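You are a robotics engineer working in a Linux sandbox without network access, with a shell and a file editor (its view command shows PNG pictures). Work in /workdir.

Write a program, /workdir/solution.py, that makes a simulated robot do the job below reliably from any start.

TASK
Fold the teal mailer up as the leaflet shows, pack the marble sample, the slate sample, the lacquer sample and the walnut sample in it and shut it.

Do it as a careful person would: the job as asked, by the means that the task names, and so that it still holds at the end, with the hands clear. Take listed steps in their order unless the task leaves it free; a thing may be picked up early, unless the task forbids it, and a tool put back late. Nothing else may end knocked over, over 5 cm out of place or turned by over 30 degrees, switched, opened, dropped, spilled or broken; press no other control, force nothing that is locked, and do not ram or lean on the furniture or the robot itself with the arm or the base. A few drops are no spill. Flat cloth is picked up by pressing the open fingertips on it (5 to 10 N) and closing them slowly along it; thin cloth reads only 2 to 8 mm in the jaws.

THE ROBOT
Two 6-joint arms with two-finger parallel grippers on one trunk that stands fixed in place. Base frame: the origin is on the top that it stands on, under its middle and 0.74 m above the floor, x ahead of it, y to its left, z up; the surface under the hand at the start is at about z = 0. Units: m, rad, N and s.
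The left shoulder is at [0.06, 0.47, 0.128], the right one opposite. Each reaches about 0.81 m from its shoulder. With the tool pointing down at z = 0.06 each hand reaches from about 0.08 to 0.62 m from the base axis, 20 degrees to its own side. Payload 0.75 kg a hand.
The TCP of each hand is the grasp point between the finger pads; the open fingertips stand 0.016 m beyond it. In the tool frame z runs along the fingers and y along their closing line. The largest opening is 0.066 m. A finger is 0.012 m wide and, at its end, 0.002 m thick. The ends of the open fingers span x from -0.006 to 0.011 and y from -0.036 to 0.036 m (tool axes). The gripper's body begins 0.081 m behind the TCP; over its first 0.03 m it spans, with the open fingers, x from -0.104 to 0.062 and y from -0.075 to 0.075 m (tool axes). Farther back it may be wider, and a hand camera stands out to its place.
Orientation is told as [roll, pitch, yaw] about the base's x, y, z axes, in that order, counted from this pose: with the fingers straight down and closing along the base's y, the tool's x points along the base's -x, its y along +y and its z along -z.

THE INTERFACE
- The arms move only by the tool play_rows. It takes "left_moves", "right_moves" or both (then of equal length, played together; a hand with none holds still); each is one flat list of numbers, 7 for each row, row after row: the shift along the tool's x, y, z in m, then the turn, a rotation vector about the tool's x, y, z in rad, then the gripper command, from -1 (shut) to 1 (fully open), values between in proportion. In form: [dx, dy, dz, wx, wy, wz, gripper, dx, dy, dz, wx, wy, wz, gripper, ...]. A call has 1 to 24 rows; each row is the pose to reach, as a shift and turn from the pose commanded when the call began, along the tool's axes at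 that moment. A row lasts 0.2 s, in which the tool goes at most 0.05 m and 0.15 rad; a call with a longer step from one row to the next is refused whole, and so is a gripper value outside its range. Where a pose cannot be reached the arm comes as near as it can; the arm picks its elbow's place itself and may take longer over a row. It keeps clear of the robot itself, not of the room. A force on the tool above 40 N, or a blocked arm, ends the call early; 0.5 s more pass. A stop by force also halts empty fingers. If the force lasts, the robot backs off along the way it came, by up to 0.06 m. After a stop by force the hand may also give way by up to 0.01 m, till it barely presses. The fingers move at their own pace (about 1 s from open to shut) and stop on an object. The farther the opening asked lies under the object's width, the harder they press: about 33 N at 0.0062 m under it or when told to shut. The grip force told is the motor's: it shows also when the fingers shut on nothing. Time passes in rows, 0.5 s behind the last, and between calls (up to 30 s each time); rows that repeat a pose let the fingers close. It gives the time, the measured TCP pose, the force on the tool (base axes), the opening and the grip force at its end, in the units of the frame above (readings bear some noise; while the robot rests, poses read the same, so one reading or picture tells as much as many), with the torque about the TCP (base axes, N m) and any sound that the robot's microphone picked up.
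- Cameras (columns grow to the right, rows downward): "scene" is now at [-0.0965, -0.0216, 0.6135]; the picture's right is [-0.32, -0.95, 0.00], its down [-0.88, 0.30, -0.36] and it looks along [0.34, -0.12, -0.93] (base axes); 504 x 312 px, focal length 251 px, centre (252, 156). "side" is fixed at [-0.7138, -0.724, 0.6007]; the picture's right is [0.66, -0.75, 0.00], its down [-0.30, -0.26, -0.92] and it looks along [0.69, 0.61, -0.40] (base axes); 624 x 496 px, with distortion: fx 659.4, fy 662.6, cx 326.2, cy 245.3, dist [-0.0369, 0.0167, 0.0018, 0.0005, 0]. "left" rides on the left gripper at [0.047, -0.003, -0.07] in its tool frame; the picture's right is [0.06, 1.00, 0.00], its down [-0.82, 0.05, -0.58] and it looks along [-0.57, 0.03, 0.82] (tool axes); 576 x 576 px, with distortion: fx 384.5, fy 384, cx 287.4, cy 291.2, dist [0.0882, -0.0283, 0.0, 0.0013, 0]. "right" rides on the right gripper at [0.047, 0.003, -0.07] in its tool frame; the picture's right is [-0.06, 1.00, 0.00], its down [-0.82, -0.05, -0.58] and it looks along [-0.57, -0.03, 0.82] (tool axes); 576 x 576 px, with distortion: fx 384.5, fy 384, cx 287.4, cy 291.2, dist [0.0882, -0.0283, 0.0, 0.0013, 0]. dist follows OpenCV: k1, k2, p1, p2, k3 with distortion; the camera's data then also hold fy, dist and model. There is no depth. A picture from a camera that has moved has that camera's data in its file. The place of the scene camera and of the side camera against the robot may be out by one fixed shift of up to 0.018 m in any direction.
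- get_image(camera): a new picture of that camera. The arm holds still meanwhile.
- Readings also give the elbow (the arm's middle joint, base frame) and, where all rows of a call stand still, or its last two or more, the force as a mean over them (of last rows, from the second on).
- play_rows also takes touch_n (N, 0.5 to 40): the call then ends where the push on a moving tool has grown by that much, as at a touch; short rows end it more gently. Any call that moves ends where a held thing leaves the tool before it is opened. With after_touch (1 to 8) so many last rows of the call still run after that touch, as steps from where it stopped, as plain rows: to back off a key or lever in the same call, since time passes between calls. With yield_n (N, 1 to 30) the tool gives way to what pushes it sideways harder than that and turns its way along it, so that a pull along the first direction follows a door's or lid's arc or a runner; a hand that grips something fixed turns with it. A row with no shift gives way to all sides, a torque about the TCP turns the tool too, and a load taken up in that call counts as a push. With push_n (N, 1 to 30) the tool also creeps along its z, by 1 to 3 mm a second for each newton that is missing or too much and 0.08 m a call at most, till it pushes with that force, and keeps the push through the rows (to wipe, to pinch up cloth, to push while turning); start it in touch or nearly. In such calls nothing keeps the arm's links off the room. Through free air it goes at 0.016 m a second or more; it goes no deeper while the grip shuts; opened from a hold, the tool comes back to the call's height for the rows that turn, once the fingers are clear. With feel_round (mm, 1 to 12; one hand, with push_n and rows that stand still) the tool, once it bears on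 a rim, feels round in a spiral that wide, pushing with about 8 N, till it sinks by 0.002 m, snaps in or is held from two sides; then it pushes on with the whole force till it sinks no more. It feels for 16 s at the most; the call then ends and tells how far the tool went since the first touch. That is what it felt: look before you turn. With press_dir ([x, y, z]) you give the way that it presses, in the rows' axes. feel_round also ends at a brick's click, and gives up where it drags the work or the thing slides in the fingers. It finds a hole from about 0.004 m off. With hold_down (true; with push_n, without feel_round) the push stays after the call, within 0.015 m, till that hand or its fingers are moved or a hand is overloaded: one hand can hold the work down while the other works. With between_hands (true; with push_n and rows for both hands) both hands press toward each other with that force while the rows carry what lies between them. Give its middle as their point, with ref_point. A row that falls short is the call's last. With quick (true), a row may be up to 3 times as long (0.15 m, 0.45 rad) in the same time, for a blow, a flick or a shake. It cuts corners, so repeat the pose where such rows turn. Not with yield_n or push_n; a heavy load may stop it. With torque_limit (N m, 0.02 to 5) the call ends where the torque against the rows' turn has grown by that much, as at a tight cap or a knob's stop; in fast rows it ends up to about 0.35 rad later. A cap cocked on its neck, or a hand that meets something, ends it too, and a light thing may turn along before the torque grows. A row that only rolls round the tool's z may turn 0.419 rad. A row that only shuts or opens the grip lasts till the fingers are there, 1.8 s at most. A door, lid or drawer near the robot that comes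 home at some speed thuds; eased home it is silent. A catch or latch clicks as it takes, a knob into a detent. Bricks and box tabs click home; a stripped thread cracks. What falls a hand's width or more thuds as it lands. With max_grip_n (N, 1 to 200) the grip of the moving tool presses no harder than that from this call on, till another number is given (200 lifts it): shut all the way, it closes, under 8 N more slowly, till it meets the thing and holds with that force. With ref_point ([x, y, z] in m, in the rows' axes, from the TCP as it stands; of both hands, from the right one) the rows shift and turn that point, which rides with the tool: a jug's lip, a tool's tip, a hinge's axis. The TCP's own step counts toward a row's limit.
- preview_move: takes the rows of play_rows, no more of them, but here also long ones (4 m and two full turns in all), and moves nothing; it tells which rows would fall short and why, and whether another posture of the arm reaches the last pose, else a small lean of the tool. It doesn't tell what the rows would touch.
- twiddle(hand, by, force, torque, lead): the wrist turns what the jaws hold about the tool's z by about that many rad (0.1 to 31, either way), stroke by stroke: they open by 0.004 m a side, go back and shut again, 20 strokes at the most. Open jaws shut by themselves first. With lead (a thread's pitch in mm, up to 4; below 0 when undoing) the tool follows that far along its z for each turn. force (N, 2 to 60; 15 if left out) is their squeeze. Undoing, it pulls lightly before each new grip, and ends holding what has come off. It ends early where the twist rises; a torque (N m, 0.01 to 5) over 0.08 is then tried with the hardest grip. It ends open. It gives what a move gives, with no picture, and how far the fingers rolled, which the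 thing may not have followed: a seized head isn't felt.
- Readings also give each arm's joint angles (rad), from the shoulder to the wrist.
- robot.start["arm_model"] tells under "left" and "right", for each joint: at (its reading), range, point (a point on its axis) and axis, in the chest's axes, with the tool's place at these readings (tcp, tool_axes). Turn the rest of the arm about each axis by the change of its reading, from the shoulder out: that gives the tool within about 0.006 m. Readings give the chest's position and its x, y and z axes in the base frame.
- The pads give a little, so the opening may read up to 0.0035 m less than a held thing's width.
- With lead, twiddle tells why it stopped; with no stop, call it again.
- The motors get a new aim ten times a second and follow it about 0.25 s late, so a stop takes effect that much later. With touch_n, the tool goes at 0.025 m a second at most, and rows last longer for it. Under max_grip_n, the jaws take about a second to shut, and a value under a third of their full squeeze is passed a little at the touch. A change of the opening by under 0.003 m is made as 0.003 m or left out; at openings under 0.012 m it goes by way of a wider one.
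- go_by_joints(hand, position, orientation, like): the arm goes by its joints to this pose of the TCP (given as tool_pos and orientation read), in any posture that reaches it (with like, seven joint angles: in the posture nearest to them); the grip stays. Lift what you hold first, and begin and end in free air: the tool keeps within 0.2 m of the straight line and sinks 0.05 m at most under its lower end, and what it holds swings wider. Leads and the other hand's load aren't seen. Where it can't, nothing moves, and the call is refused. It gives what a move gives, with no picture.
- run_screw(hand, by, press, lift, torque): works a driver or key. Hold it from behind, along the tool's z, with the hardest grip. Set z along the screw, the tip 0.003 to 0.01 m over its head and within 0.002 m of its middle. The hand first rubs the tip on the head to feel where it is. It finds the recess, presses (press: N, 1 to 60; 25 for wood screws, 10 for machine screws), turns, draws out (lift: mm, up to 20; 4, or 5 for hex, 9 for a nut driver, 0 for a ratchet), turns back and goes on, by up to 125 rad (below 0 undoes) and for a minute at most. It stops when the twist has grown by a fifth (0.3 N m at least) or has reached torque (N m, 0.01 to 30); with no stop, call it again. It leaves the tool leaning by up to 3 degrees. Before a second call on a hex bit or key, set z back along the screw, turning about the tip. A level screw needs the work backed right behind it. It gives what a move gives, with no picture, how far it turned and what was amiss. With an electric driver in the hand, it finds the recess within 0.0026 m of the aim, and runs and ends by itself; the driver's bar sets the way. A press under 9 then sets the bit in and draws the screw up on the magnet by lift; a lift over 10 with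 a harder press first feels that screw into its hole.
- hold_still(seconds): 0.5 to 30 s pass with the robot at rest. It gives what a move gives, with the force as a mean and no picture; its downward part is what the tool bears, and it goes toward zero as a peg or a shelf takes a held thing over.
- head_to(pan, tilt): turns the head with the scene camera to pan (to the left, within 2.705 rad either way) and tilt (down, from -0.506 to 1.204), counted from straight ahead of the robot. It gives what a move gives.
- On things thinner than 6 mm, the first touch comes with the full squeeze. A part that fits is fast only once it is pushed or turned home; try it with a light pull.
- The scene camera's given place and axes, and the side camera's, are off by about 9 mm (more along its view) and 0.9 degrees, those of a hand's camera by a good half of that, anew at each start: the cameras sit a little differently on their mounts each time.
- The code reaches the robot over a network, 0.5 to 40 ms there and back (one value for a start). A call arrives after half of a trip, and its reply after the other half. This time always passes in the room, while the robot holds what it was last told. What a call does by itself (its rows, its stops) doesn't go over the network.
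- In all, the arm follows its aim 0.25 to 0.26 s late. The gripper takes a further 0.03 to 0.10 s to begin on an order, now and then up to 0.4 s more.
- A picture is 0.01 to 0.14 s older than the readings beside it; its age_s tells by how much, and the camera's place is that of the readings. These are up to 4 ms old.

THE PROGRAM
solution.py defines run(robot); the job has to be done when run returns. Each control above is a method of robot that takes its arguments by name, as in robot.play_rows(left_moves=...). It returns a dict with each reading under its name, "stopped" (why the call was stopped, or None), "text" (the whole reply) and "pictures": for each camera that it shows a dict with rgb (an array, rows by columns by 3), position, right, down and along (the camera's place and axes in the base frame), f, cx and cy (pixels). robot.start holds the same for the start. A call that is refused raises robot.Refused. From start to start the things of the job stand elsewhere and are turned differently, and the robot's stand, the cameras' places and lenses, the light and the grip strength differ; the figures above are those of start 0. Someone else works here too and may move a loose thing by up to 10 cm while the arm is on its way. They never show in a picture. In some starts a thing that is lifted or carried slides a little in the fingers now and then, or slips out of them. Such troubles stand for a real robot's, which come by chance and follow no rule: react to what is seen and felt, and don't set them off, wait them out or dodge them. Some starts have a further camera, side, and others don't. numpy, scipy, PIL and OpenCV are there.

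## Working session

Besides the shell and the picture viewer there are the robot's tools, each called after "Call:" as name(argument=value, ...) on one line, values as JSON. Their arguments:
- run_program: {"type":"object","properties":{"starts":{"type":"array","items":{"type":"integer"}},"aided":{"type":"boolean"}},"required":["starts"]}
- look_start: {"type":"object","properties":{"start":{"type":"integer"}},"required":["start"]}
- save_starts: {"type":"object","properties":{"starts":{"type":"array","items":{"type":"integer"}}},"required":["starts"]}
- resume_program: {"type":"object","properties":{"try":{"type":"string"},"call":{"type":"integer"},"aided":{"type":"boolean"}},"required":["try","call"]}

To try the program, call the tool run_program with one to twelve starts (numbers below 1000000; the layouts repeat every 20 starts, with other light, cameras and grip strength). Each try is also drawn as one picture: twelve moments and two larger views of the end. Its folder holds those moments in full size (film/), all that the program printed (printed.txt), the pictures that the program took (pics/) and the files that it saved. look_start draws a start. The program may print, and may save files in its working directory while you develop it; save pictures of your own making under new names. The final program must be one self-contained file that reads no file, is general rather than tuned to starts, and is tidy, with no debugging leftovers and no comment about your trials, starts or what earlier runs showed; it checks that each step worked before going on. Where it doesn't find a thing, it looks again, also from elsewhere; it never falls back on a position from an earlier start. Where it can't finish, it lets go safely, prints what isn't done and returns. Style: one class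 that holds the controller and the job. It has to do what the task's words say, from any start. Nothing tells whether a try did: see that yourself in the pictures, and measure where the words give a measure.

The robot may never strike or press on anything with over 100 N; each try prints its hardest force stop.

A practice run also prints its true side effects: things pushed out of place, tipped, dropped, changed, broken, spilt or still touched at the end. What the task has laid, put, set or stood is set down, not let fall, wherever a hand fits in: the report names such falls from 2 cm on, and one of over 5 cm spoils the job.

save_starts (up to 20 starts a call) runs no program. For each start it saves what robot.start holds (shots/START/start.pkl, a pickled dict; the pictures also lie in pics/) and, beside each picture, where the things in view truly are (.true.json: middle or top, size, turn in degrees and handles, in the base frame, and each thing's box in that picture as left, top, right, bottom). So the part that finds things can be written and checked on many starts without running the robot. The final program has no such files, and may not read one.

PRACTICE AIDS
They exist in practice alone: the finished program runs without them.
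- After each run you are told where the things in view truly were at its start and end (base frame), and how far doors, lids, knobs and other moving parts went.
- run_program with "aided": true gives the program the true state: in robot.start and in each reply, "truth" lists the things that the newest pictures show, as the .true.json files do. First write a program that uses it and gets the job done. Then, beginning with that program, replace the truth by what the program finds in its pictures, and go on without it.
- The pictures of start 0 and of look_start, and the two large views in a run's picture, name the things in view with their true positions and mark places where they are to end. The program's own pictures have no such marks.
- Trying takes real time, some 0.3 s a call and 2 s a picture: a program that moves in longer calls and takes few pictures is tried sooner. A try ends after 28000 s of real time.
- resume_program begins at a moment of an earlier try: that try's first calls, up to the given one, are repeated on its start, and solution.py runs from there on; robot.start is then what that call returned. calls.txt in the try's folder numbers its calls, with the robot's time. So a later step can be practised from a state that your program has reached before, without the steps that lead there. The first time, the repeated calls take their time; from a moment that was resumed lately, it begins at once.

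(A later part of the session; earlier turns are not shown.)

```bash
cd /workdir/src; cat a_head.py a2_tables.py b_arms.py
```

```text
"""Fold the teal mailer, pack the four samples in it and shut it.

Mailer frame: origin under the middle of the floor panel, u toward the lid, v to the left, z up.
Hinge angles and hand attitudes are in degrees; lengths are in metres unless they pass through mm().
"""
import re
from itertools import product
from types import SimpleNamespace

import cv2
import numpy as np
from scipy.optimize import linear_sum_assignment
from scipy.spatial import cKDTree
from scipy.spatial.transform import Rotation

array, norm, rad, deg = np.array, np.linalg.norm, np.radians, np.degrees
X, Y, Z = np.eye(3)

HANDS = ('left', 'right')
OTHER = {'left': 'right', 'right': 'left'}
SIDE = {'left': 1, 'right': -1}
JOINTS = [0, 1, 3, 4, 5, 6]
FRICTION = array([.0045, .026, .008, 0, 0, .002])  # rad by which each joint trails its command
STIFFNESS = array([95., 265, 200, 25, 45, 10])  # N m per rad
PACE = array([12, 12, 10, 7, 7, 6])  # rows per rad in free air
TIP = array([.005, 0, .016])  # middle of the fingertips in the tool frame
JAW = .066
CARD = .003
CREASE = 2.4  # N m per rad for each metre of fold line
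FREE = np.zeros(3)

# Where each quantity sits in the estimated state.
OFFSET = {'left': slice(0, 6), 'right': slice(6, 12)}
MOUNT = {'left': slice(12, 18), 'right': slice(18, 24), 'scene': slice(24, 30)}
PLACE = slice(30, 33)
FOLDS = slice(33, 49)


def mm(*values):
    return array(values, float) / 1000


def unit(vector):
    return vector / norm(vector, axis=-1, keepdims=True)


def dot(a, b):
    return (a * b).sum(-1)


def pose(rotation=np.eye(3), position=(0, 0, 0)):
    frame = np.eye(4)
    frame[:3, :3], frame[:3, 3] = rotation, position
    return frame


def shift(vector):
    return pose(position=vector)


def spin(vector):
    return cv2.Rodrigues(np.asarray(vector, float))[0]


def turn(axis, angle, point):
    rotation = spin(axis * angle)
    return pose(rotation, point - rotation @ point)


def place(x, y, yaw):
    return pose(spin(Z * rad(yaw)), (x, y, 0))


def inverse(frame):
    return pose(frame[:3, :3].T, -frame[:3, :3].T @ frame[:3, 3])


def at(frame, points):
    return np.asarray(points, float) @ frame[:3, :3].T + frame[:3, 3]


def gap(a, b):
    """Shift and rotation vector that lead from pose a to pose b."""
    return np.r_[b[:3, 3] - a[:3, 3], Rotation.from_matrix(b[:3, :3] @ a[:3, :3].T).as_rotvec()]


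def blend(a, b, share):
    step = gap(a, b) * share
    return pose(spin(step[3:]) @ a[:3, :3], a[:3, 3] + step[:3])


def ramp(value, knots):
    """Interpolate the rows of a table by its first column."""
    first, *columns = array(knots, float).T
    return [np.interp(value, first, column) for column in columns]


def to_segment(points, a, b):
    share = np.clip((points - a) @ (b - a) / ((b - a) @ (b - a)), 0, 1)
    return norm(points - a - share[:, None] * (b - a), axis=1)


def tool(point, along, closing, spot=TIP):
    """Tool pose that puts a spot of the hand at a point, given the fingers' direction and closing line."""
    z = unit(along)
    y = unit(closing - z * (z @ closing))
    rotation = np.c_[np.cross(y, z), y, z]
    return pose(rotation, point - rotation @ spot)


def slant(tilt, heading):
    tilt, heading = rad(tilt), rad(heading)
    return array([np.sin(tilt) * np.cos(heading), np.sin(tilt) * np.sin(heading), -np.cos(tilt)])


def attitude(point, tilt, heading, roll, finger=0.):
    """Tool pose with the fingers tilted from straight down toward a heading; at roll 0 they close in that plane."""
    along = slant(tilt, heading)
    return tool(point, along, spin(along * rad(roll)) @ slant(tilt + 90, heading), TIP + Y * finger)


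def touching(point, normal, tilt, heading, roll, opening=0.):
    """Like attitude, but it is the fingertips' corner nearest to a surface that lies at the point."""
    frame = attitude(point, tilt, heading, roll)
    toward = np.tanh(-3 * frame[:3, :3].T @ normal)
    return frame @ shift(-toward * (.006, opening / 2 + .002, 0))


def hand_balls(opening):
    """Centres and radii of balls that cover a hand, in its tool frame."""
    finger = ((1, 10, 7), (4, -6, 12), (8, -25, 18), (12, -48, 25))
    fingers = [(4, side * (opening * 500 + y), z, radius) for side in (1, -1) for y, z, radius in finger]
    rail = [(0, y, -80, 23) for y in range(-60, 61, 20)]
    cameras = [(44, 0, -72, 22), (-100, 0, -118, 42), (-62, 0, -120, 35)]
    return mm(*fingers, *rail, *cameras, *[(0, 0, z, 44) for z in (-120, -155, -190)])


def die_cut():
    """The mailer's panels: parent, hinge and outline as they lie in the flat blank."""
    def mirrored(half):
        return half + [(u, -v) for u, v in half[::-1]]

    table = {
        'floor': (None, (0, 0), Y, mirrored([(61.5, 98.3), (-61.3, 98.3)])),
        'front wall': ('floor', (-61.3, 0), Y, mirrored([(-61.3, 95), (-124, 95), (-124, 11), (-117, 8), (-113, 2)])),
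        'back wall': ('floor', (61.5, 0), -Y, mirrored([(124.6, 95), (61.5, 95)])),
        'lid': ('back wall', (124.6, 0), -Y, mirrored([(244.1, 87), (124.6, 87)])),
        'tuck flap': ('lid', (244.1, 0), -Y, mirrored([(302, 65), (299.5, 74), (293, 80.5), (284, 83), (244.1, 83)]))}
    ear = [(122, 95), (120.5, 129), (107, 152), (64.5, 152), (64.5, 95)]
    wing = [(238, 87), (220, 141), (177, 141), (160, 131), (147, 120), (136, 108), (128, 95), (127, 87)]
    for side, sign in SIDE.items():
        for name, parent, hinge, outline in (
                ('front ear', 'front wall', 95, [(-u, v) for u, v in ear[::-1]]),
                ('back ear', 'back wall', 95, ear),
                ('lid wing', 'lid', 87, wing),
                ('outer wall', 'floor', 98.3, [(62, 98.3), (62, 161.3), (-62, 161.3), (-62, 98.3)]),
                ('wall top', f'{side} outer wall', 161.3, [(60, 161.3), (60, 168.1), (-60, 168.1), (-60, 161.3)]),
                ('inner wall', f'{side} wall top', 168.1, [(59, 168.1), (56, 226), (-56, 226), (-59, 168.1)])):
            table[f'{side} {name}'] = (parent, (0, sign * hinge), sign * X, [(u, sign * v) for u, v in outline[::sign]])
    return {name: SimpleNamespace(parent=parent, hinge=mm(*hinge, 1.5), axis=axis, outline=mm(*outline),
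                                  inward=np.cross(axis, Z), length=np.ptp(mm(*outline) @ axis[:2]))
            for name, (parent, hinge, axis, outline) in table.items()}


PANELS = die_cut()
HINGES = list(PANELS)[1:]


def unfold(box, angles):
    """For each panel, the transform that takes it from the flat blank to where these hinge angles put it."""
    frames = {'floor': box}
    for name in HINGES:
        panel = PANELS[name]
        frames[name] = frames[panel.parent] @ turn(panel.axis, rad(angles.get(name, 0)), panel.hinge)
    return frames


def hangs_on(name, hinge):
    return name is not None and (name == hinge or hangs_on(PANELS[name].parent, hinge))


def borders(outline):
    """Lines that bound an outline, padded to a common count."""
    hull = cv2.convexHull(np.float32(outline))[:, 0].astype(float)
    outward = unit((np.roll(hull, -1, 0) - hull)[:, ::-1] * (1, -1))
    return np.resize(np.c_[outward, -dot(outward, hull)], (10, 3))


def rim():
    """Points along all outlines, with their panel, their outward direction and whether the card is cut there."""
    rows = []
    for index, (name, panel) in enumerate(PANELS.items()):
        folds = [PANELS[hinge] for hinge in HINGES if name in (hinge, PANELS[hinge].parent)]
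        corners = np.c_[panel.outline, np.full(len(panel.outline), CARD / 2)]
        sense = np.sign(cv2.contourArea(np.float32(panel.outline), True))
        for a, b in zip(corners, np.roll(corners, -1, 0)):
            count = int(norm(b - a) / .006)
            for point in a + np.outer(np.arange(count) + .5, b - a) / max(count, 1):
                cut = all(abs((point - fold.hinge) @ fold.inward) > .001 for fold in folds)
                on_tab = 'inner' in name and cut and .016 < abs(point[0]) < .049
                if not on_tab:
                    rows.append((index, point, sense * np.cross(unit(b - a), Z), cut))
    panel, point, outward, cut = map(array, zip(*rows))
    moved_by = array([[hangs_on(name, hinge) for hinge in HINGES] for name in PANELS])[panel]
    return SimpleNamespace(panel=panel, point=point, outward=outward, cut=cut, moved_by=moved_by)


BORDERS = array([borders(panel.outline) for panel in PANELS.values()])
RIM = rim()


def beside_panels(local):
    """How far points, given in each panel's own frame, lie outside that panel's outline."""
    return (local[..., :2] @ BORDERS[..., :2].transpose(0, 2, 1) + BORDERS[:, None, :, 2]).max(2)


def in_panel_frames(frames, points):
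    return (points - frames[:, None, :3, 3]) @ frames[:, :3, :3]


def first_hit(frames, eye, points, own):
    """Share of the way from the eye to each point at which the ray meets another panel than its own."""
    start, end = in_panel_frames(frames, eye[None]), in_panel_frames(frames, points)
    share = (CARD / 2 - start[..., 2]) / (end[..., 2] - start[..., 2] + 1e-12)
    met = (beside_panels(start + share[..., None] * (end - start)) < .001) & (share > 0)
    met[own, np.arange(len(points))] = False
    return np.where(met, share, np.inf).min(0)


def project(view, camera, points):
    """Pixels and depths of points in a picture without distortion."""
    local = at(inverse(camera), points)
    depth = np.maximum(local[..., 2], 1e-3)
    return local[..., :2] / depth[..., None] * view.f + view.centre, depth


def sample(image, pixels):
    """Values of an image between its pixels; zero outside it."""
    grid = np.float32(np.clip(pixels, -9, 9999))
    if not grid.size:
        return np.zeros(grid.shape[:-1] + image.shape[2:], image.dtype)
    return cv2.remap(image, grid, None, cv2.INTER_LINEAR) if grid.ndim == 3 else sample(image, grid[None])[0]


def tealness(rgb):
    red, green, blue = np.moveaxis(rgb, -1, 0)
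    return (green - red - abs(blue - green) / 2) / (rgb.mean(-1) + 10)


def teal_edges(rgb):
    """Pixels and outward normals of the places where teal ends against cut card, wood or paper."""
    green_over_red = rgb[..., 1] - rgb[..., 0]
    slope = np.dstack([cv2.Sobel(green_over_red, cv2.CV_32F, *order) for order in ((1, 0), (0, 1))])
    strength = norm(slope, axis=2)
    rows, columns = np.nonzero(cv2.Canny(np.int16(slope[..., 0]), np.int16(slope[..., 1]), 25, 40, L2gradient=True))
    pixels, outward = np.c_[columns, rows].astype(float), -unit(slope[rows, columns])
    before, middle, after = (sample(strength, pixels + step * outward) for step in (-1, 0, 1))
    pixels += outward * np.clip((after - before) / np.maximum(4 * middle - 2 * (before + after), 1), -.7, .7)[:, None]
    inside, keep = sample(rgb, pixels - 2.5 * outward), False
    for distance in (1.5, 3.5):
        outside = sample(rgb, pixels + distance * outward)
        warm = outside[:, 0] > np.maximum(1.08 * outside[:, 1] + 3, 40)
        redder = (outside[:, 0] > inside[:, 0] + 14) & (tealness(outside) < tealness(inside) - .25)
        keep |= (tealness(inside) > .28) & (warm | redder)
    return pixels[keep], outward[keep]


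def twists(points, axes):
    """Turns about axes through points, as velocity of the origin and angular velocity."""
    return np.c_[np.cross(points, axes), axes]


# Back wall angle -> angle of the gripped ear, slant of the fingers in the ear's plane.
EAR_RISING = [(0, 52, 15), (15, 46, 20), (30, 34, 26), (45, 16, 33), (60, 0, 37), (75, -12, 40), (90, -20, 42)]
EAR_FOLDING = [(50, 3, 35), (90, -20, 42), (141, -26, 46), (158, -41, 42)]

# Flap angle -> spot that is pushed (u, v in the flat blank) and the hand's tilt, heading and roll.
PUSHES = {
    'front wall': [(100, -113, -72, 45, -6, 180), (146, -113, -72, 32, -6, 180), (160, -113, -72, 28, -6, 180)],
    'right back ear': [(19, 79.5, -145, 34, 76, 144), (65, 79.5, -138, 34, 56, 150), (148, 79.5, -138, 31, 50, 115)],
    'right front ear': [(-16, -79.5, -145, 30, 49, -128), (65, -79.5, -135, 30, 63, -106),
                        (140, -79.5, -135, 35, 98, -85)],
    'left back ear': [(-16, 79.5, 145, 53, -92, -23), (65, 79.5, 138, 47, -90, -1), (148, 79.5, 138, 48, -75, -4)],
    'left front ear': [(-16, -79.5, 145, 20, -72, 102), (65, -79.5, 135, 21, -90, 91), (140, -79.5, 135, 38, -92, 90)],
    'left lid wing': [(0, 190, 133, 70, -96, 86), (70, 190, 130, 71, -95, 86), (145, 190, 128, 70, -90, 86)],
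    'right lid wing': [(0, 190, -133, 72, 98, 96), (70, 190, -130, 72, 96, 93), (145, 190, -128, 73, 89, 92)]}

ROLLING_PLACE = {'left': place(.25, .09, -10), 'right': place(.27, .19, 0)}

# Angles of outer wall, wall top and inner wall; the finger's reach along the inner wall; the hand's tilt and
# forward lean; its opening; its push inward and downward.
SIDE_RISING = [(0, 0, 36, 46, 44, 0, 0, 0, 0), (0, 6, 42, 46, 45, 0, 0, 1, 0), (20, 11, 50, 44, 45, 0, 0, 1.5, 0),
               (50, 12, 52, 42, 45, 0, 0, 2, 1), (70, 12, 52, 42, 45, 0, 0, 2, 1)]
SIDE_CORNER = [(22, 0, 26, 4, 48, 0, 10, 0, 0), (45, 2, 26, 4, 52, 0, 22, 1, 0), (70, 4, 28, 4, 55, 0, 24, 2, 0),
               (90, 10, 30, 4, 55, 0, 24, 5, 2), (90, 45, 35, 4, 55, 0, 24, 9, 9), (90, 70, 35, 4, 55, 0, 24, 7, 16),
               (90, 90, 35, 7, 55, 0, 23, 5, 20)]
SIDE_PINCH = [SIDE_CORNER[-1], (90, 89, 37, 12, 40, 9, 66, 5, 5), (90, 88, 42, 20, 16, 20, 66, 4, 3),
              (90, 88, 50, 42, 4, 26, 66, 3, 1), (90, 90, 68, 35, 0, 26, 66, 1, 0)]
SIDE_UPRIGHT = (90, 90, 90, 32, 0, 26, 66, 0, 0)
SIDE_LATCHED = {'outer wall': 90, 'wall top': 82, 'inner wall': 98, 'back ear': 90, 'front ear': 90}

# Angles of lid and tuck flap; the hand's tilt; the finger's reach along the flap; its push backward and downward.
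LID_CLOSING = [(0, 112, 0, 42, 0, 5), (25, 113, 0, 42, 1, 4), (46, 115, 13, 40, 2, 4), (56, 116, 20, 39, 3, 4),
               (61, 116, 23, 38, 3, 4), (67, 112, 26, 37, 2, 4)]

BLOCK = mm(40, 50, 16)
BLOCK_SIDES = np.repeat([1, 1j, -1, -1j], 4)
BLOCK_RIM = array([complex(*BLOCK[:2] / 2 * (spot.real, spot.imag))
                   for spot in BLOCK_SIDES * (1 + 1j * np.tile([-.75, -.25, .25, .75], 4))])
FLOOR_SPOTS = np.mgrid[-34:56:4, -80:81:4, 19:20].reshape(3, -1).T / 1000

# Each sample's brightness, red over blue and red over green, against the wood round it.
SAMPLES = {'marble': (.25, -.52, -.19), 'slate': (-.2, -.6, -.22), 'lacquer': (-.6, -.45, -.12),
           'walnut': (-.5, .18, .22)}


class MailerPacker:
    """Two-arm controller, tracker of the mailer's shape, and the job itself."""

    def __init__(self, robot):
        self.robot, self.last, self.arm = robot, robot.start, {}
        self.chance = np.random.default_rng(0)
        self.state = np.zeros(FOLDS.stop)
        spread = np.r_[[.025] * 12, ([.004] * 3 + [.012] * 3) * 2, [.012] * 3 + [.015] * 3, .1, .1, .5, [.005] * 16]
        self.doubt = np.diag(spread ** 2)
        self.box, self.angle = np.eye(4), dict.fromkeys(HINGES, 0.)
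        self.holds, self.agreement, self.locked = dict.fromkeys(HANDS), {}, set()
        self.clicks, self.carrying, self.fetching, self.filled, self.packed, self.mirages = 0, False, None, None, [], []
< truncated lines 329-347 >
...m.point[i])
        return frame @ arm.home, points, axes

    def forward(self, h, q):
        return self.chain(h, q)[0]

    def jacobian(self, h, q):
        frame, points, axes = self.chain(h, q)
        return frame, twists(points - frame[:3, 3], axes).T

    def solve(self, h, goal, q):
        """Joint angles near q that reach a pose, and by how much they miss it."""
        weight = array([1, 1, 1, .2, .2, .2])
        for _ in range(40):
            frame, jacobian = self.jacobian(h, q)
            error, jacobian = gap(frame, goal) * weight, jacobian * weight[:, None]
            if norm(error) < 3e-5:
                break
            step = jacobian.T @ np.linalg.solve(jacobian @ jacobian.T + 5e-5 * np.eye(6), error)
            q = np.clip(q + step * .4 / max(abs(step).max(), .4), *self.arm[h].range.T)
        return q, norm(error)

    def posture(self, h, goal):
        """Joint angles for a pose with the wrist not flipped, and by how much they miss it."""
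        wrist = at(goal, -.2 * Z) - self.arm[h].point[0]
        waist = np.arctan2(wrist[1], wrist[0]) * self.arm[h].axis[0][2]
        found = [self.solve(h, goal, array([waist, .2, 1.9, 0, 1, roll])) for roll in (0, -2, 2)]
        return min(found, key=lambda one: one[1] * 1e3 + abs(one[0][3]) + (one[0][4] < 0))

    def reading(self, h):
        rotation = Rotation.from_euler('xyz', self.last[f'{h}_orientation']).as_matrix() @ np.diag([-1., 1, -1])
        return pose(rotation, self.last[f'{h}_tool_pos'])

    def motors(self, h):
        return self.solve(h, self.reading(h), array(self.last[f'{h}_joint angles'])[JOINTS])[0]

    def offset(self, h):
        return self.state[OFFSET[h]]

    def where(self, h):
        """Where the tool truly is: the motors' reading corrected by the estimated joint offsets."""
        return self.forward(h, self.motors(h) + self.offset(h))

    def width(self, h):
        return self.last[f'{h}_grip_width']

    def felt(self, h):
        return norm(self.last[f'{h}_wrist_force'])

    # ------------------------------------------------------------------ motion

    def resync(self, h):
        arm = self.arm[h]
        arm.q, arm.goal, arm.load = self.motors(h), self.where(h), FREE
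        arm.slack, arm.trim, arm.drag, arm.lead = np.zeros((4, 6))

    def command(self, h, goal, opening, load):
        """The pose to ask for so that the soft arm stands at the goal while it exerts the load."""
        arm = self.arm[h]
        arm.load = arm.load if load is None else array(load, float)
        arm.opening = arm.opening if opening is None else opening
        arm.effort = arm.effort if arm.load.any() else 1.
        true = self.solve(h, goal, arm.q + self.offset(h))[0]
        q = true - self.offset(h)
        arm.trim = arm.trim * np.exp(-abs(q - arm.q) / .03)
        arm.slack = np.clip(arm.slack + (q - arm.q) / .004, -1, 1)
        arm.q, arm.goal, arm.drag = q, goal, FRICTION * arm.slack
        arm.drag[1] *= max(.15, norm((at(goal, -.2 * Z) - arm.point[1])[:2]) - .05)
        total, weights = np.zeros(6), np.full(6, .3)
        for near, valid, lag in arm.lags:
            weight = valid * (np.exp(-(q - near) ** 2 @ (1, 6, 3, 3, 2, .3) / .8) + .02)
            total, weights = total + weight * lag, weights + weight
        strain = self.jacobian(h, true)[1][:3].T @ arm.load * arm.effort / STIFFNESS
        arm.lead = arm.drag + total / weights + arm.trim + strain
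        return self.forward(h, q + arm.lead)

    def play(self, **paths):
        """Move the hands together along paths of (pose, opening, load); None keeps an opening or a load."""
        for _ in range(6):
            rows, before = [], {h: self.arm[h].aim for h in paths}
            for index in range(max(map(len, paths.values()))):
                aims = {h: self.command(h, *path[min(index, len(path) - 1)]) for h, path in paths.items()}
                steps = array([gap(before[h], aims[h]) for h in paths])
                parts = 1 + int(max(norm(steps[:, :3], axis=1).max() / .048, norm(steps[:, 3:], axis=1).max() / .145))
                rows += [(index, {h: (blend(before[h], aims[h], share), self.arm[h].opening) for h in paths})
                         for share in np.arange(1, parts + 1) / parts]
                before = aims
            while rows:
                batch = [row for _, row in rows[:24]]
                done = self.send(batch)
                rows = rows[len(batch) if done is None else done:]
                if done is not None:
                    break
            if not rows:
                return
            paths = {h: paths.get(h, [(self.arm[h].goal, None, None)]) for h in HANDS}
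            paths = {h: path[min(rows[0][0], len(path) - 1):] for h, path in paths.items()}
        raise RuntimeError('the arm is held up again and again')

    def send(self, rows):
        """Play rows of aims and openings in one call; if it ends early, tells how many rows are done with."""
        moves = {f'{h}_moves': [] for h in rows[0]}
        for row in rows:
            for h, (aim, opening) in row.items():
                step = gap(np.eye(4), inverse(self.arm[h].aim) @ aim)
                moves[f'{h}_moves'] += np.r_[step, np.clip(2 * opening / JAW - 1, -1, 1)].tolist()
        self.note(self.robot.play_rows(**moves), {h: aim for h, (aim, _) in rows[-1].items()})
        if self.last['stopped']:
            return self.after_stop() - 1
        short = re.search(r'(left|right) hand out of reach.*?row (\d+).*?short by ([\d.]+) m', self.last['text'])
        if not short:
            return None
        for h in rows[0]:
            self.by_joints(h, self.motors(h) + self.offset(h))
        self.require(float(short[3]) <= .008, f'the {short[1]} hand cannot get there')
        return int(short[2])

    def by_joints(self, h, q):
        """Go to these joint angles by a joint move, after which the commanded pose is known for sure."""
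        arm = self.arm[h]
        arm.q = q - self.offset(h)
        aim = self.command(h, self.forward(h, q), None, None)
        orientation = Rotation.from_matrix(aim[:3, :3] * (-1, 1, -1)).as_euler('xyz')
        self.note(self.robot.go_by_joints(hand=h, position=aim[:3, 3].tolist(), orientation=orientation.tolist(),
                                    like=np.insert(arm.q + arm.lead, 2, 0).tolist()), {h: aim})
        self.require(not self.last['stopped'], self.last['stopped'])

    def after_stop(self):
        """Get ready to go on after a harmless stop, more gently if it was for force; tells the row it came in."""
        found = re.search(r'row (\d+) \((left|right) hand\): (the force|the held thing)', self.last['text'])
        self.require(found, self.last['stopped'])
        arm = self.arm[found[2]]
        if found[3] == 'the force':
            self.require(arm.load.any() and arm.effort > .3, f'the {found[2]} hand has run into something')
            arm.effort *= .6
        elif self.carrying:
            self.carrying = False
            raise RuntimeError('the sample has slipped out of the fingers')
        return int(found[1])

    def note(self, reply, aims=None):
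        """Take in a reply; a stop makes the measured poses the commanded ones."""
        self.last = reply
        self.clicks += sum(line.count('click') for line in reply['text'].splitlines() if line.startswith('heard'))
        for h, arm in self.arm.items():
            if reply['stopped']:
                arm.aim, arm.q = self.reading(h), self.motors(h)
            elif aims and h in aims:
                arm.aim = aims[h]

    def wait(self, seconds):
        self.note(self.robot.hold_still(seconds=seconds))

    def go(self, h, goal, opening=None, load=None, step=.035, repeat=0, learn=True):
        """Move in a straight line; in free air this also learns how the joints lag here."""
        arm, before = self.arm[h], self.motors(h)
        way = gap(arm.goal, goal)
        count = max(1, int(np.ceil(max(norm(way[:3]) / step, norm(way[3:]) / min(.11, step * 8)))))
        shares = np.minimum(np.arange(1, count + repeat + 1) / count, 1)
        self.play(**{h: [(blend(arm.goal, goal, share), opening, load) for share in shares]})
        q = self.motors(h)
        lag = arm.q + arm.lead - q - arm.drag
        if learn and not arm.load.any() and abs(lag).max() < .06:
            moved = (abs(q - before) > .004) & ((q - before) * arm.slack > 0)
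            arm.lags = arm.lags[-60:] + [(q, moved | (FRICTION == 0), lag)]

    def arrived(self, h):
        return norm(gap(self.where(h), self.arm[h].goal)[:3]) < .0012

    def reach(self, h, goal, **how):
        """Go to a pose in free air and trim away what the joints' friction leaves over."""
        arm = self.arm[h]
        self.go(h, goal, **how)
        for _ in range(3):
            if self.arrived(h):
                break
            error = arm.q - self.motors(h)
            overshot = (error * arm.slack < 0) & (abs(error) > .002) & (FRICTION > 0)
            arm.slack = np.where(overshot, np.sign(error), arm.slack)
            trailing = (error * arm.slack > 0) | (FRICTION == 0)
            arm.trim = np.where(overshot, 0, arm.trim + .8 * error * trailing)
            self.play(**{h: [(arm.goal, None, None)]})

    def insist(self, h):
        """Push on against a springy thing until the hand is where it should be."""
        arm = self.arm[h]
        for _ in range(3):
            if self.arrived(h):
                break
            arm.trim = arm.trim + .9 * (arm.q - self.motors(h))
            self.play(**{h: [(arm.goal, None, None)]})

    def move_by(self, h, vector, **how):
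        """Shift a hand along the mailer's axes and stop pushing."""
        self.go(h, shift(self.box[:3, :3] @ vector) @ self.arm[h].goal, load=FREE, learn=False, **how)

    def draw_back(self, h, distance, **how):
        self.go(h, self.arm[h].goal @ shift(-distance * Z), load=FREE, learn=False, **how)

    def jaws(self, h, opening):
        self.go(h, self.arm[h].goal, opening, repeat=3, learn=False)

    def let_go(self, h, opening=.04, back=.06):
        self.draw_back(h, 0)
        self.jaws(h, opening)
        self.draw_back(h, back)

    def lean_on(self, h, force):
        """Press down where the hand stands, as hard as asked but short of the robot's force stop."""
        arm, load = self.arm[h], min(force, 6)
        arm.q, arm.goal, arm.trim = self.motors(h), self.where(h), np.zeros(6)
        arm.slack = -np.tanh(self.jacobian(h, arm.q + self.offset(h))[1][2] / .02)
        while True:
            self.play(**{h: [(arm.goal, None, -load * Z)]})
            if load >= force or self.felt(h) > 29:
                return
            load = min(force, load + 6, load + (33 - self.felt(h)) / 1.3)

    def bear(self, h, goal, force):
        """Come down on a surface and press on it; tells how much higher than thought it is."""
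        self.reach(h, shift(.012 * Z) @ goal)
        self.go(h, shift(-.001 * Z) @ goal, load=-6 * Z, step=.005)
        height = self.where(h)[2, 3] - goal[2, 3]
        self.lean_on(h, force)
        return height

    # ------------------------------------------------------------------ routes through free air

    def body(self, h, q, opening):
        """Centres and radii of balls that cover the hand and the forearm."""
        (frame, joints, _), balls = self.chain(h, q), hand_balls(opening)
        forearm = np.linspace(at(frame, -.2 * Z), joints[2], 8)
        return np.r_[at(frame, balls[:, :3]), forearm], np.r_[balls[:, 3], [.04] * 8]

    def clearance(self, h, table=0.):
        """A function that tells how much room an arm has from the mailer, the room, the robot and its limits."""
        frames, other = array(list(unfold(self.box, self.angle).values())), self.arm[OTHER[h]]
        others, sizes = self.body(OTHER[h], other.q + self.offset(OTHER[h]), other.opening)
        foot = self.arm[h].point[0]

        def room(q, opening):
            points, radii = self.body(h, q, opening)
            x, y, z = points.T
            local = in_panel_frames(frames, points)
            mailer = np.hypot(beside_panels(local).clip(0), local[..., 2] - CARD / 2).min(0)
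            clutter = z - table - .06 * (abs(y - .2) > .32)
            mast = to_segment(points, 0 * Z, array([-.1, 0, .6])) - .05
            leaflet = np.max([.39 + .35 * z - x, z - .27, abs(y - .13) - .33], 0)
            from_foot = np.hypot(x - foot[0], y - foot[1])
            own_base = np.maximum(from_foot - .07, z - .16) + (np.arange(len(z)) >= len(z) - 6)
            other_arm = (norm(points[:, None] - others, axis=2) - sizes).min(1) - .01
            nearest = np.min([mailer, clutter, mast, leaflet, own_base, other_arm], 0) - radii
            limits = .2 * min(2.75 - q[2], q[2] - .2, q[4] - .1, 2.2 - q[4], 3.05 - abs(q[5]))
            return min(nearest.min(), limits, from_foot[-8] - .12)
        return room

    def travel(self, h, goal, opening=0.):
        """Go to a pose by a joint-space route that keeps clear of everything."""
        arm, room, width = self.arm[h], self.clearance(h), max(opening, self.arm[h].opening)
        start = (arm.q if abs(arm.q - self.motors(h)).max() < .2 else self.motors(h)) + self.offset(h)
        end, miss = self.posture(h, goal)
        self.require(miss < .01, f'the {h} hand cannot reach that far')
        low, high = arm.range.T
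        first, last = room(start, width), room(end, width)

        def route(vias):
            knots = [start, *np.clip(vias, low + .1, high - .1), end]
            return np.concatenate([np.linspace(a, b, 2 + int(max(abs(b - a) * PACE)))[1:]
                                   for a, b in zip(knots, knots[1:])])

        def crowding(vias):
            path = route(vias)
            gained = np.arange(len(path)) * .008
            wanted = np.minimum(first + gained + .008, last + gained[::-1]).clip(max=.03)
            return ((wanted - [room(q, width) for q in path]).clip(0) ** 2).sum() * 1e4, .01 * len(path)

        best = np.linspace(start, end, 4)[1:3]
        least = crowding(best)
        for _ in range(300):
            if least[0] < .15:
                break
            spread = array([.25, .25, .25, .4, .3, .6]) * self.chance.random()
            stray = self.chance.normal(0, spread, (self.chance.integers(1, 3), 6))
            if sum(cost := crowding(best + stray)) < sum(least):
                best, least = best + stray, cost
        self.routed(h, least, first, last)  # dev
        # With the wrist nearly straight a pose leaves the joints open, so up to there they are named.
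        path, arm.load = route(best), FREE
        straight = np.nonzero(np.r_[start[4], path[:-1, 4]] < .2)[0]
        if straight.size:
            for q in path[straight[-1] % 3:straight[-1] + 1:3]:
                self.by_joints(h, q)
            path = path[straight[-1]:]
        self.play(**{h: [(self.forward(h, q), opening, FREE) for q in path]})
```

```bash
cd /workdir/src; sed -n 258,275p a_head.py; sed -n 1,25p b_arms.py; echo ......; cat c_eyes.py
```

```text
    pixels += outward * np.clip((after - before) / np.maximum(4 * middle - 2 * (before + after), 1), -.7, .7)[:, None]
    inside, keep = sample(rgb, pixels - 2.5 * outward), False
    for distance in (1.5, 3.5):
        outside = sample(rgb, pixels + distance * outward)
        warm = outside[:, 0] > np.maximum(1.08 * outside[:, 1] + 3, 40)
        redder = (outside[:, 0] > inside[:, 0] + 14) & (tealness(outside) < tealness(inside) - .25)
        keep |= (tealness(inside) > .28) & (warm | redder)
    return pixels[keep], outward[keep]


def twists(points, axes):
    """Turns about axes through points, as velocity of the origin and angular velocity."""
    return np.c_[np.cross(points, axes), axes]


class MailerPacker:
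    """Two-arm controller, tracker of the mailer's shape, and the job itself."""

    def __init__(self, robot):
        self.robot, self.last, self.arm = robot, robot.start, {}
        self.chance = np.random.default_rng(0)
        self.state = np.zeros(FOLDS.stop)
        spread = np.r_[[.025] * 12, ([.004] * 3 + [.012] * 3) * 2, [.012] * 3 + [.015] * 3, .1, .1, .5, [.005] * 16]
        self.doubt = np.diag(spread ** 2)
        self.box, self.angle = np.eye(4), dict.fromkeys(HINGES, 0.)
        self.holds, self.agreement, self.locked = dict.fromkeys(HANDS), {}, set()
        self.clicks, self.carrying, self.fetching, self.filled, self.packed, self.mirages = 0, False, None, None, [], []
        chest = array(robot.start['chest position'])
        for h in HANDS:
            model = robot.start['arm_model'][h]
            home = pose(Rotation.from_matrix(array(model['tool_axes']).T).as_matrix(), model['tcp'] + chest)
            self.arm[h] = SimpleNamespace(
                zero=array(model['at'])[JOINTS], range=array(model['range'])[JOINTS], home=home,
                point=array(model['point'])[JOINTS] + chest, axis=unit(array(model['axis'])[JOINTS]),
                aim=self.reading(h), opening=self.width(h), effort=1., lags=[])
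            self.resync(h)
            self.arm[h].seen_at = self.arm[h].q

......

    # ------------------------------------------------------------------ seeing

    def picture(self, camera):
        return self.robot.get_image(camera=camera)['pictures'][camera]

    def snap(self, camera):
        """Take a picture, undistort it and find its teal edges."""
        shot = self.picture(camera)
        f, centre = shot['f'], array([shot['cx'], shot['cy']])
        lens = array([[f, 0, centre[0]], [0, shot.get('fy', f), centre[1]], [0, 0, 1]])
        ideal = array([[f, 0, centre[0]], [0, f, centre[1]], [0, 0, 1]])
        rgb = cv2.undistort(np.float32(shot['rgb']), lens, array(shot.get('dist', [0.] * 5)), None, ideal)
        axes = Rotation.from_matrix(np.c_[shot['right'], shot['down'], shot['along']]).as_matrix()
        view = SimpleNamespace(camera=camera, f=f, centre=centre, mount=pose(axes, shot['position']), q=None,
                               rgb=cv2.GaussianBlur(rgb, (0, 0), .5 if camera == 'scene' else 1.))
        if camera in HANDS:
            view.q, view.mount = self.motors(camera), inverse(self.reading(camera)) @ view.mount
        view.clear = self.clear_of_robot(view)
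        pixels, outward = teal_edges(view.rgb)
        keep = sample(view.clear, pixels) > .5
        view.edges = cKDTree(np.r_[np.c_[pixels, 25 * outward][keep], [[1e4, 0, 25, 0]]])
        view.teal = np.where(tealness(view.rgb) > .3, 1, -1. * (view.rgb.max(2) > 100)).astype(np.float32)
        return view

    def camera_pose(self, view, state):
        error = state[MOUNT[view.camera]]
        mount = view.mount @ pose(spin(error[3:]), error[:3])
        return mount if view.q is None else self.forward(view.camera, view.q + state[OFFSET[view.camera]]) @ mount

    def clear_of_robot(self, view):
        """Mask of the pixels that neither a hand nor a forearm covers."""
        clear, camera = np.float32(view.rgb.max(2) > 0), self.camera_pose(view, self.state)
        clear = cv2.erode(clear, np.ones((7, 7)), borderValue=0)
        for h in HANDS:
            if h == view.camera:
                for side in (1, -1):
                    corners = [(x, side * (self.width(h) * 500 + y), z) for x, y, z in
                               ((-4, -1, 18), (12, -1, 18), (-26, 26, -46), (30, 26, -46), (30, 0, -46))]
                    pixels = project(view, camera, at(self.where(h), mm(*corners)))[0].clip(-3000, 3000)
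                    cv2.fillConvexPoly(clear, cv2.convexHull(np.int32(np.r_[pixels, pixels + (side * 200, 600)])), 0)
                continue
            centres, radii = self.body(h, self.motors(h) + self.offset(h), self.width(h))
            for pixel, depth, radius in zip(*project(view, camera, centres), radii):
                if depth > radius:
                    cv2.circle(clear, np.int32(pixel).tolist(), int(.85 * view.f * radius / depth), 0, -1)
        return clear

    @staticmethod
    def shape(state):
        """The mailer's pose and hinge angles in a state."""
        x, y, yaw = state[PLACE]
        return place(x, y, deg(yaw)), dict(zip(HINGES, deg(state[FOLDS])))

    @staticmethod
    def rim_in(view, camera, frames, chosen):
        """Where rim points show: their place, the way across the edge, and the width of cut card seen there."""
        panel = frames[RIM.panel[chosen]]
        point = (panel[:, :3, :3] @ RIM.point[chosen, :, None])[..., 0] + panel[:, :3, 3]
        outward = (panel[:, :3, :3] @ RIM.outward[chosen, :, None])[..., 0]
        ray = unit(point - camera[:3, 3])
        face = -panel[:, :3, 2] * np.sign(dot(ray, panel[:, :3, 2]))[:, None]
        across = unit(np.cross(ray, np.cross(face, outward)) + 1e-9)
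        point = point + CARD / 2 * np.where(RIM.cut[chosen, None], face, across)
        pixels, depth = project(view, camera, point)
        return point, across, pixels, depth, -dot(ray, outward) * RIM.cut[chosen] * CARD * view.f / depth

    def visible(self, view, camera, frames):
        """The rim points at which this view should show a teal edge."""
        point, across, pixels, depth, cut_width = self.rim_in(view, camera, frames, slice(None))
        shown = np.nonzero((sample(view.clear, pixels) > .5) & (depth > .03))[0]
        point, depth, own, eye = point[shown], depth[shown], RIM.panel[shown], camera[:3, 3]
        hidden = first_hit(frames, eye, point, own) < 1 - .002 / depth
        behind = first_hit(frames, eye, point + across[shown] * (.003 + 2 * depth / view.f)[:, None], own)
        return shown[~hidden & ((behind == np.inf) | (cut_width[shown] > .7) & (behind > 1 + .004 / depth))]

    def compare(self, view, state, frames, chosen):
        """Distances of rim points from the nearest like edges, and how the state would change them, in metres."""
        camera = self.camera_pose(view, state)
        point, across, pixels, depth, _ = self.rim_in(view, camera, frames, chosen)
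        step = project(view, camera, point + 1e-4 * across)[0] - pixels
        sideways = np.cross(across, point - camera[:3, 3])
        along = unit(project(view, camera, point + 1e-4 * unit(sideways))[0] - pixels)
        normal = unit(step - along * dot(step, along)[:, None])
        scale = 1e-4 / dot(step, normal)
        nearest = view.edges.data[view.edges.query(np.c_[pixels, 25 * normal])[1]]
        error = dot(nearest[:, :2] - pixels, normal) * scale
        apart = np.maximum(abs(error), (norm(nearest[:, :2] - pixels, axis=1) - 2) * scale)
        apart[dot(nearest[:, 2:], normal) < 21] = 1
        effect, change = np.c_[across, np.cross(point, across)], np.zeros((len(point), len(state)))
        change[:, PLACE] = np.c_[across[:, :2], effect @ twists(frames[:1, :3, 3], [Z])[0]]
        hinges = array([(at(frame, panel.hinge), frame[:3, :3] @ panel.axis)
                        for frame, panel in zip(frames, PANELS.values())])[1:]
        change[:, FOLDS] = effect @ twists(hinges[:, 0], hinges[:, 1]).T * RIM.moved_by[chosen]
        axes = camera[:3, :3].T
        change[:, MOUNT[view.camera]] = -np.c_[across @ axes.T, effect @ twists(camera[:3, 3], axes).T]
        if view.q is not None:
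            change[:, OFFSET[view.camera]] = -effect @ twists(*self.chain(view.camera, view.q)[1:]).T
        return SimpleNamespace(error=error, apart=apart, change=change, noise=np.hypot(.0005, .45 * scale),
                               known=abs(sample(view.teal, pixels + 4 * normal)))

    def fit(self, views, state, reach):
        """Fit the model to the views from a first guess, matching edges ever more strictly."""
        certainty = np.linalg.inv(self.doubt)
        for round_, share in enumerate(reach * array([1, .8, .55, .35, .2, .1, .05, .02, 0, 0])):
            frames = array(list(unfold(*self.shape(state)).values()))
            if round_ % 4 == 0:
                chosen = [self.visible(view, self.camera_pose(view, state), frames) for view in views]
            information, pull, score, agreement = certainty.copy(), certainty @ (self.state - state), 0, {}
            for view, points in zip(views, chosen):
                seen, trust = self.compare(view, state, frames, points), .12 if view.q is None else .3
                variance = seen.noise ** 2 + share ** 2 * dot(seen.change @ self.doubt, seen.change)
                weight = trust / variance * np.exp(-seen.apart ** 2 / (8 * variance))
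                # Each picture may also be a little off as a whole.
                wobble = seen.change[:, MOUNT[view.camera]] * ([.0005] * 3 + [.002] * 3)
                spare = np.linalg.solve(np.eye(6) + wobble.T * weight @ wobble, wobble.T * weight)
                weighed = seen.change.T * weight - seen.change.T * weight @ wobble @ spare
                information += weighed @ seen.change
                pull += weighed @ seen.error
                matched = np.exp(-(seen.apart / (2 * seen.noise)) ** 2)
                score += trust * (matched - .3 * np.maximum(seen.known, matched)).sum() * 2
                agreement[view.camera] = (matched.sum() + 1) / (np.maximum(seen.known, matched).sum() + 2)
            state = state + np.linalg.solve(information, pull)
        score -= (state - self.state) @ certainty @ (state - self.state) / 2
        return SimpleNamespace(state=state, information=information, score=score, agreement=agreement)

    def search(self, view, spread):
        """Find the mailer, in its present shape, as the pose that best covers the teal in the scene picture."""
        camera, frames = self.camera_pose(view, self.state), array(list(unfold(self.box, self.angle).values()))
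        point, across = self.rim_in(view, camera, frames, slice(None))[:2]
        outline = first_hit(frames, camera[:3, 3], point + .008 * across, RIM.panel) == np.inf
        inside = at(inverse(self.box), point - .008 * across)[::4]
        outside = at(inverse(self.box), point + .008 * across)[outline][::2]
        teal, best = cv2.GaussianBlur(view.teal, (0, 0), 2), self.state[None, PLACE]

        def cover(poses, points):
            flat = (points[:, 0] + 1j * points[:, 1]) * np.exp(1j * poses[:, 2:]) + poses[:, :1] + 1j * poses[:, 1:2]
            placed = np.dstack([flat.real, flat.imag, np.broadcast_to(points[:, 2], flat.shape)])
            return sample(teal, project(view, camera, placed)[0]).mean(1)

        for share in (1, .3, .15, .07, .03):
            poses = np.r_[best, np.resize(best, (3000, 3)) + self.chance.uniform(-1, 1, (3000, 3)) * spread * share]
            best = poses[np.argsort(.6 * cover(poses, outside) - cover(poses, inside))[:20]]
        return best[0]

    def suppose(self, index, value, spread):
        self.state[index] = value
        self.doubt[index, :] = self.doubt[:, index] = 0
        self.doubt[index, index] = spread ** 2

    def expect(self, name, angle, spread):
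        """Tell the tracker roughly where a flap that has been worked on now stands."""
        self.suppose(FOLDS.start + HINGES.index(name), rad(angle), rad(spread))
        self.angle[name] = angle

    def lock(self, name, angle):
        """Tell the tracker that a flap can move no more."""
        self.expect(name, angle, 1)
        self.locked.add(name)

    def expect_box(self, box, spread):
        for index, value in enumerate(gap(np.eye(4), box)[[0, 1, 5]]):
            self.suppose(PLACE.start + index, value, spread * (1, 1, 7)[index])
        self.box = box

    def look(self, *hands, drift=.003):
        """Update the mailer's pose and shape, and the arms' calibration, from the scene and these hands' cameras."""
        self.absorb([self.snap(camera) for camera in ('scene', *hands)], drift)

    def absorb(self, views, drift):
        growth = np.zeros(len(self.state))
        growth[PLACE] = (drift * array([1, 1, 7])) ** 2
        growth[FOLDS] = [(drift * (12 if abs(self.angle[name]) > 4 else 3)) ** 2 * (name not in self.locked)
                         for name in HINGES]
        for view in views:
            if view.q is not None:
                arm = self.arm[view.camera]
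                growth[OFFSET[view.camera]] = (abs(view.q - arm.seen_at) + .05) * mm(1, 1, 1.5, 3, 3, 3) ** 2
                arm.seen_at = view.q
        self.doubt += np.diag(growth)
        fits = [self.fit(views, self.state, 1)]
        loose = np.diag(self.doubt)[FOLDS].max() > rad(6) ** 2
        if loose or min(fits[0].agreement.values()) < .55:
            guesses = self.chance.multivariate_normal(self.state, self.doubt, 10)
            fits += [self.fit(views, guess, .6) for guess in guesses]
        best = max(fits, key=lambda one: one.score)
        if best.agreement.get('scene', 1) < .45:
            kept = self.state.copy(), self.doubt.copy()
            x, y, yaw = self.search(views[0], (.15, .15, .8))
            self.expect_box(place(x, y, deg(yaw)), .008)
            moved = self.fit(views, self.state, 1)
            best = moved if moved.score > best.score + 3 else best
            self.state, self.doubt = kept
        self.fitted(views, best)  # dev
        self.state, self.doubt, self.agreement = best.state, np.linalg.inv(best.information), best.agreement
        self.doubt = (self.doubt + self.doubt.T) / 2
        self.box, self.angle = self.shape(self.state)
        for h in HANDS:
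            self.arm[h].goal = self.forward(h, self.arm[h].q + self.offset(h))
```

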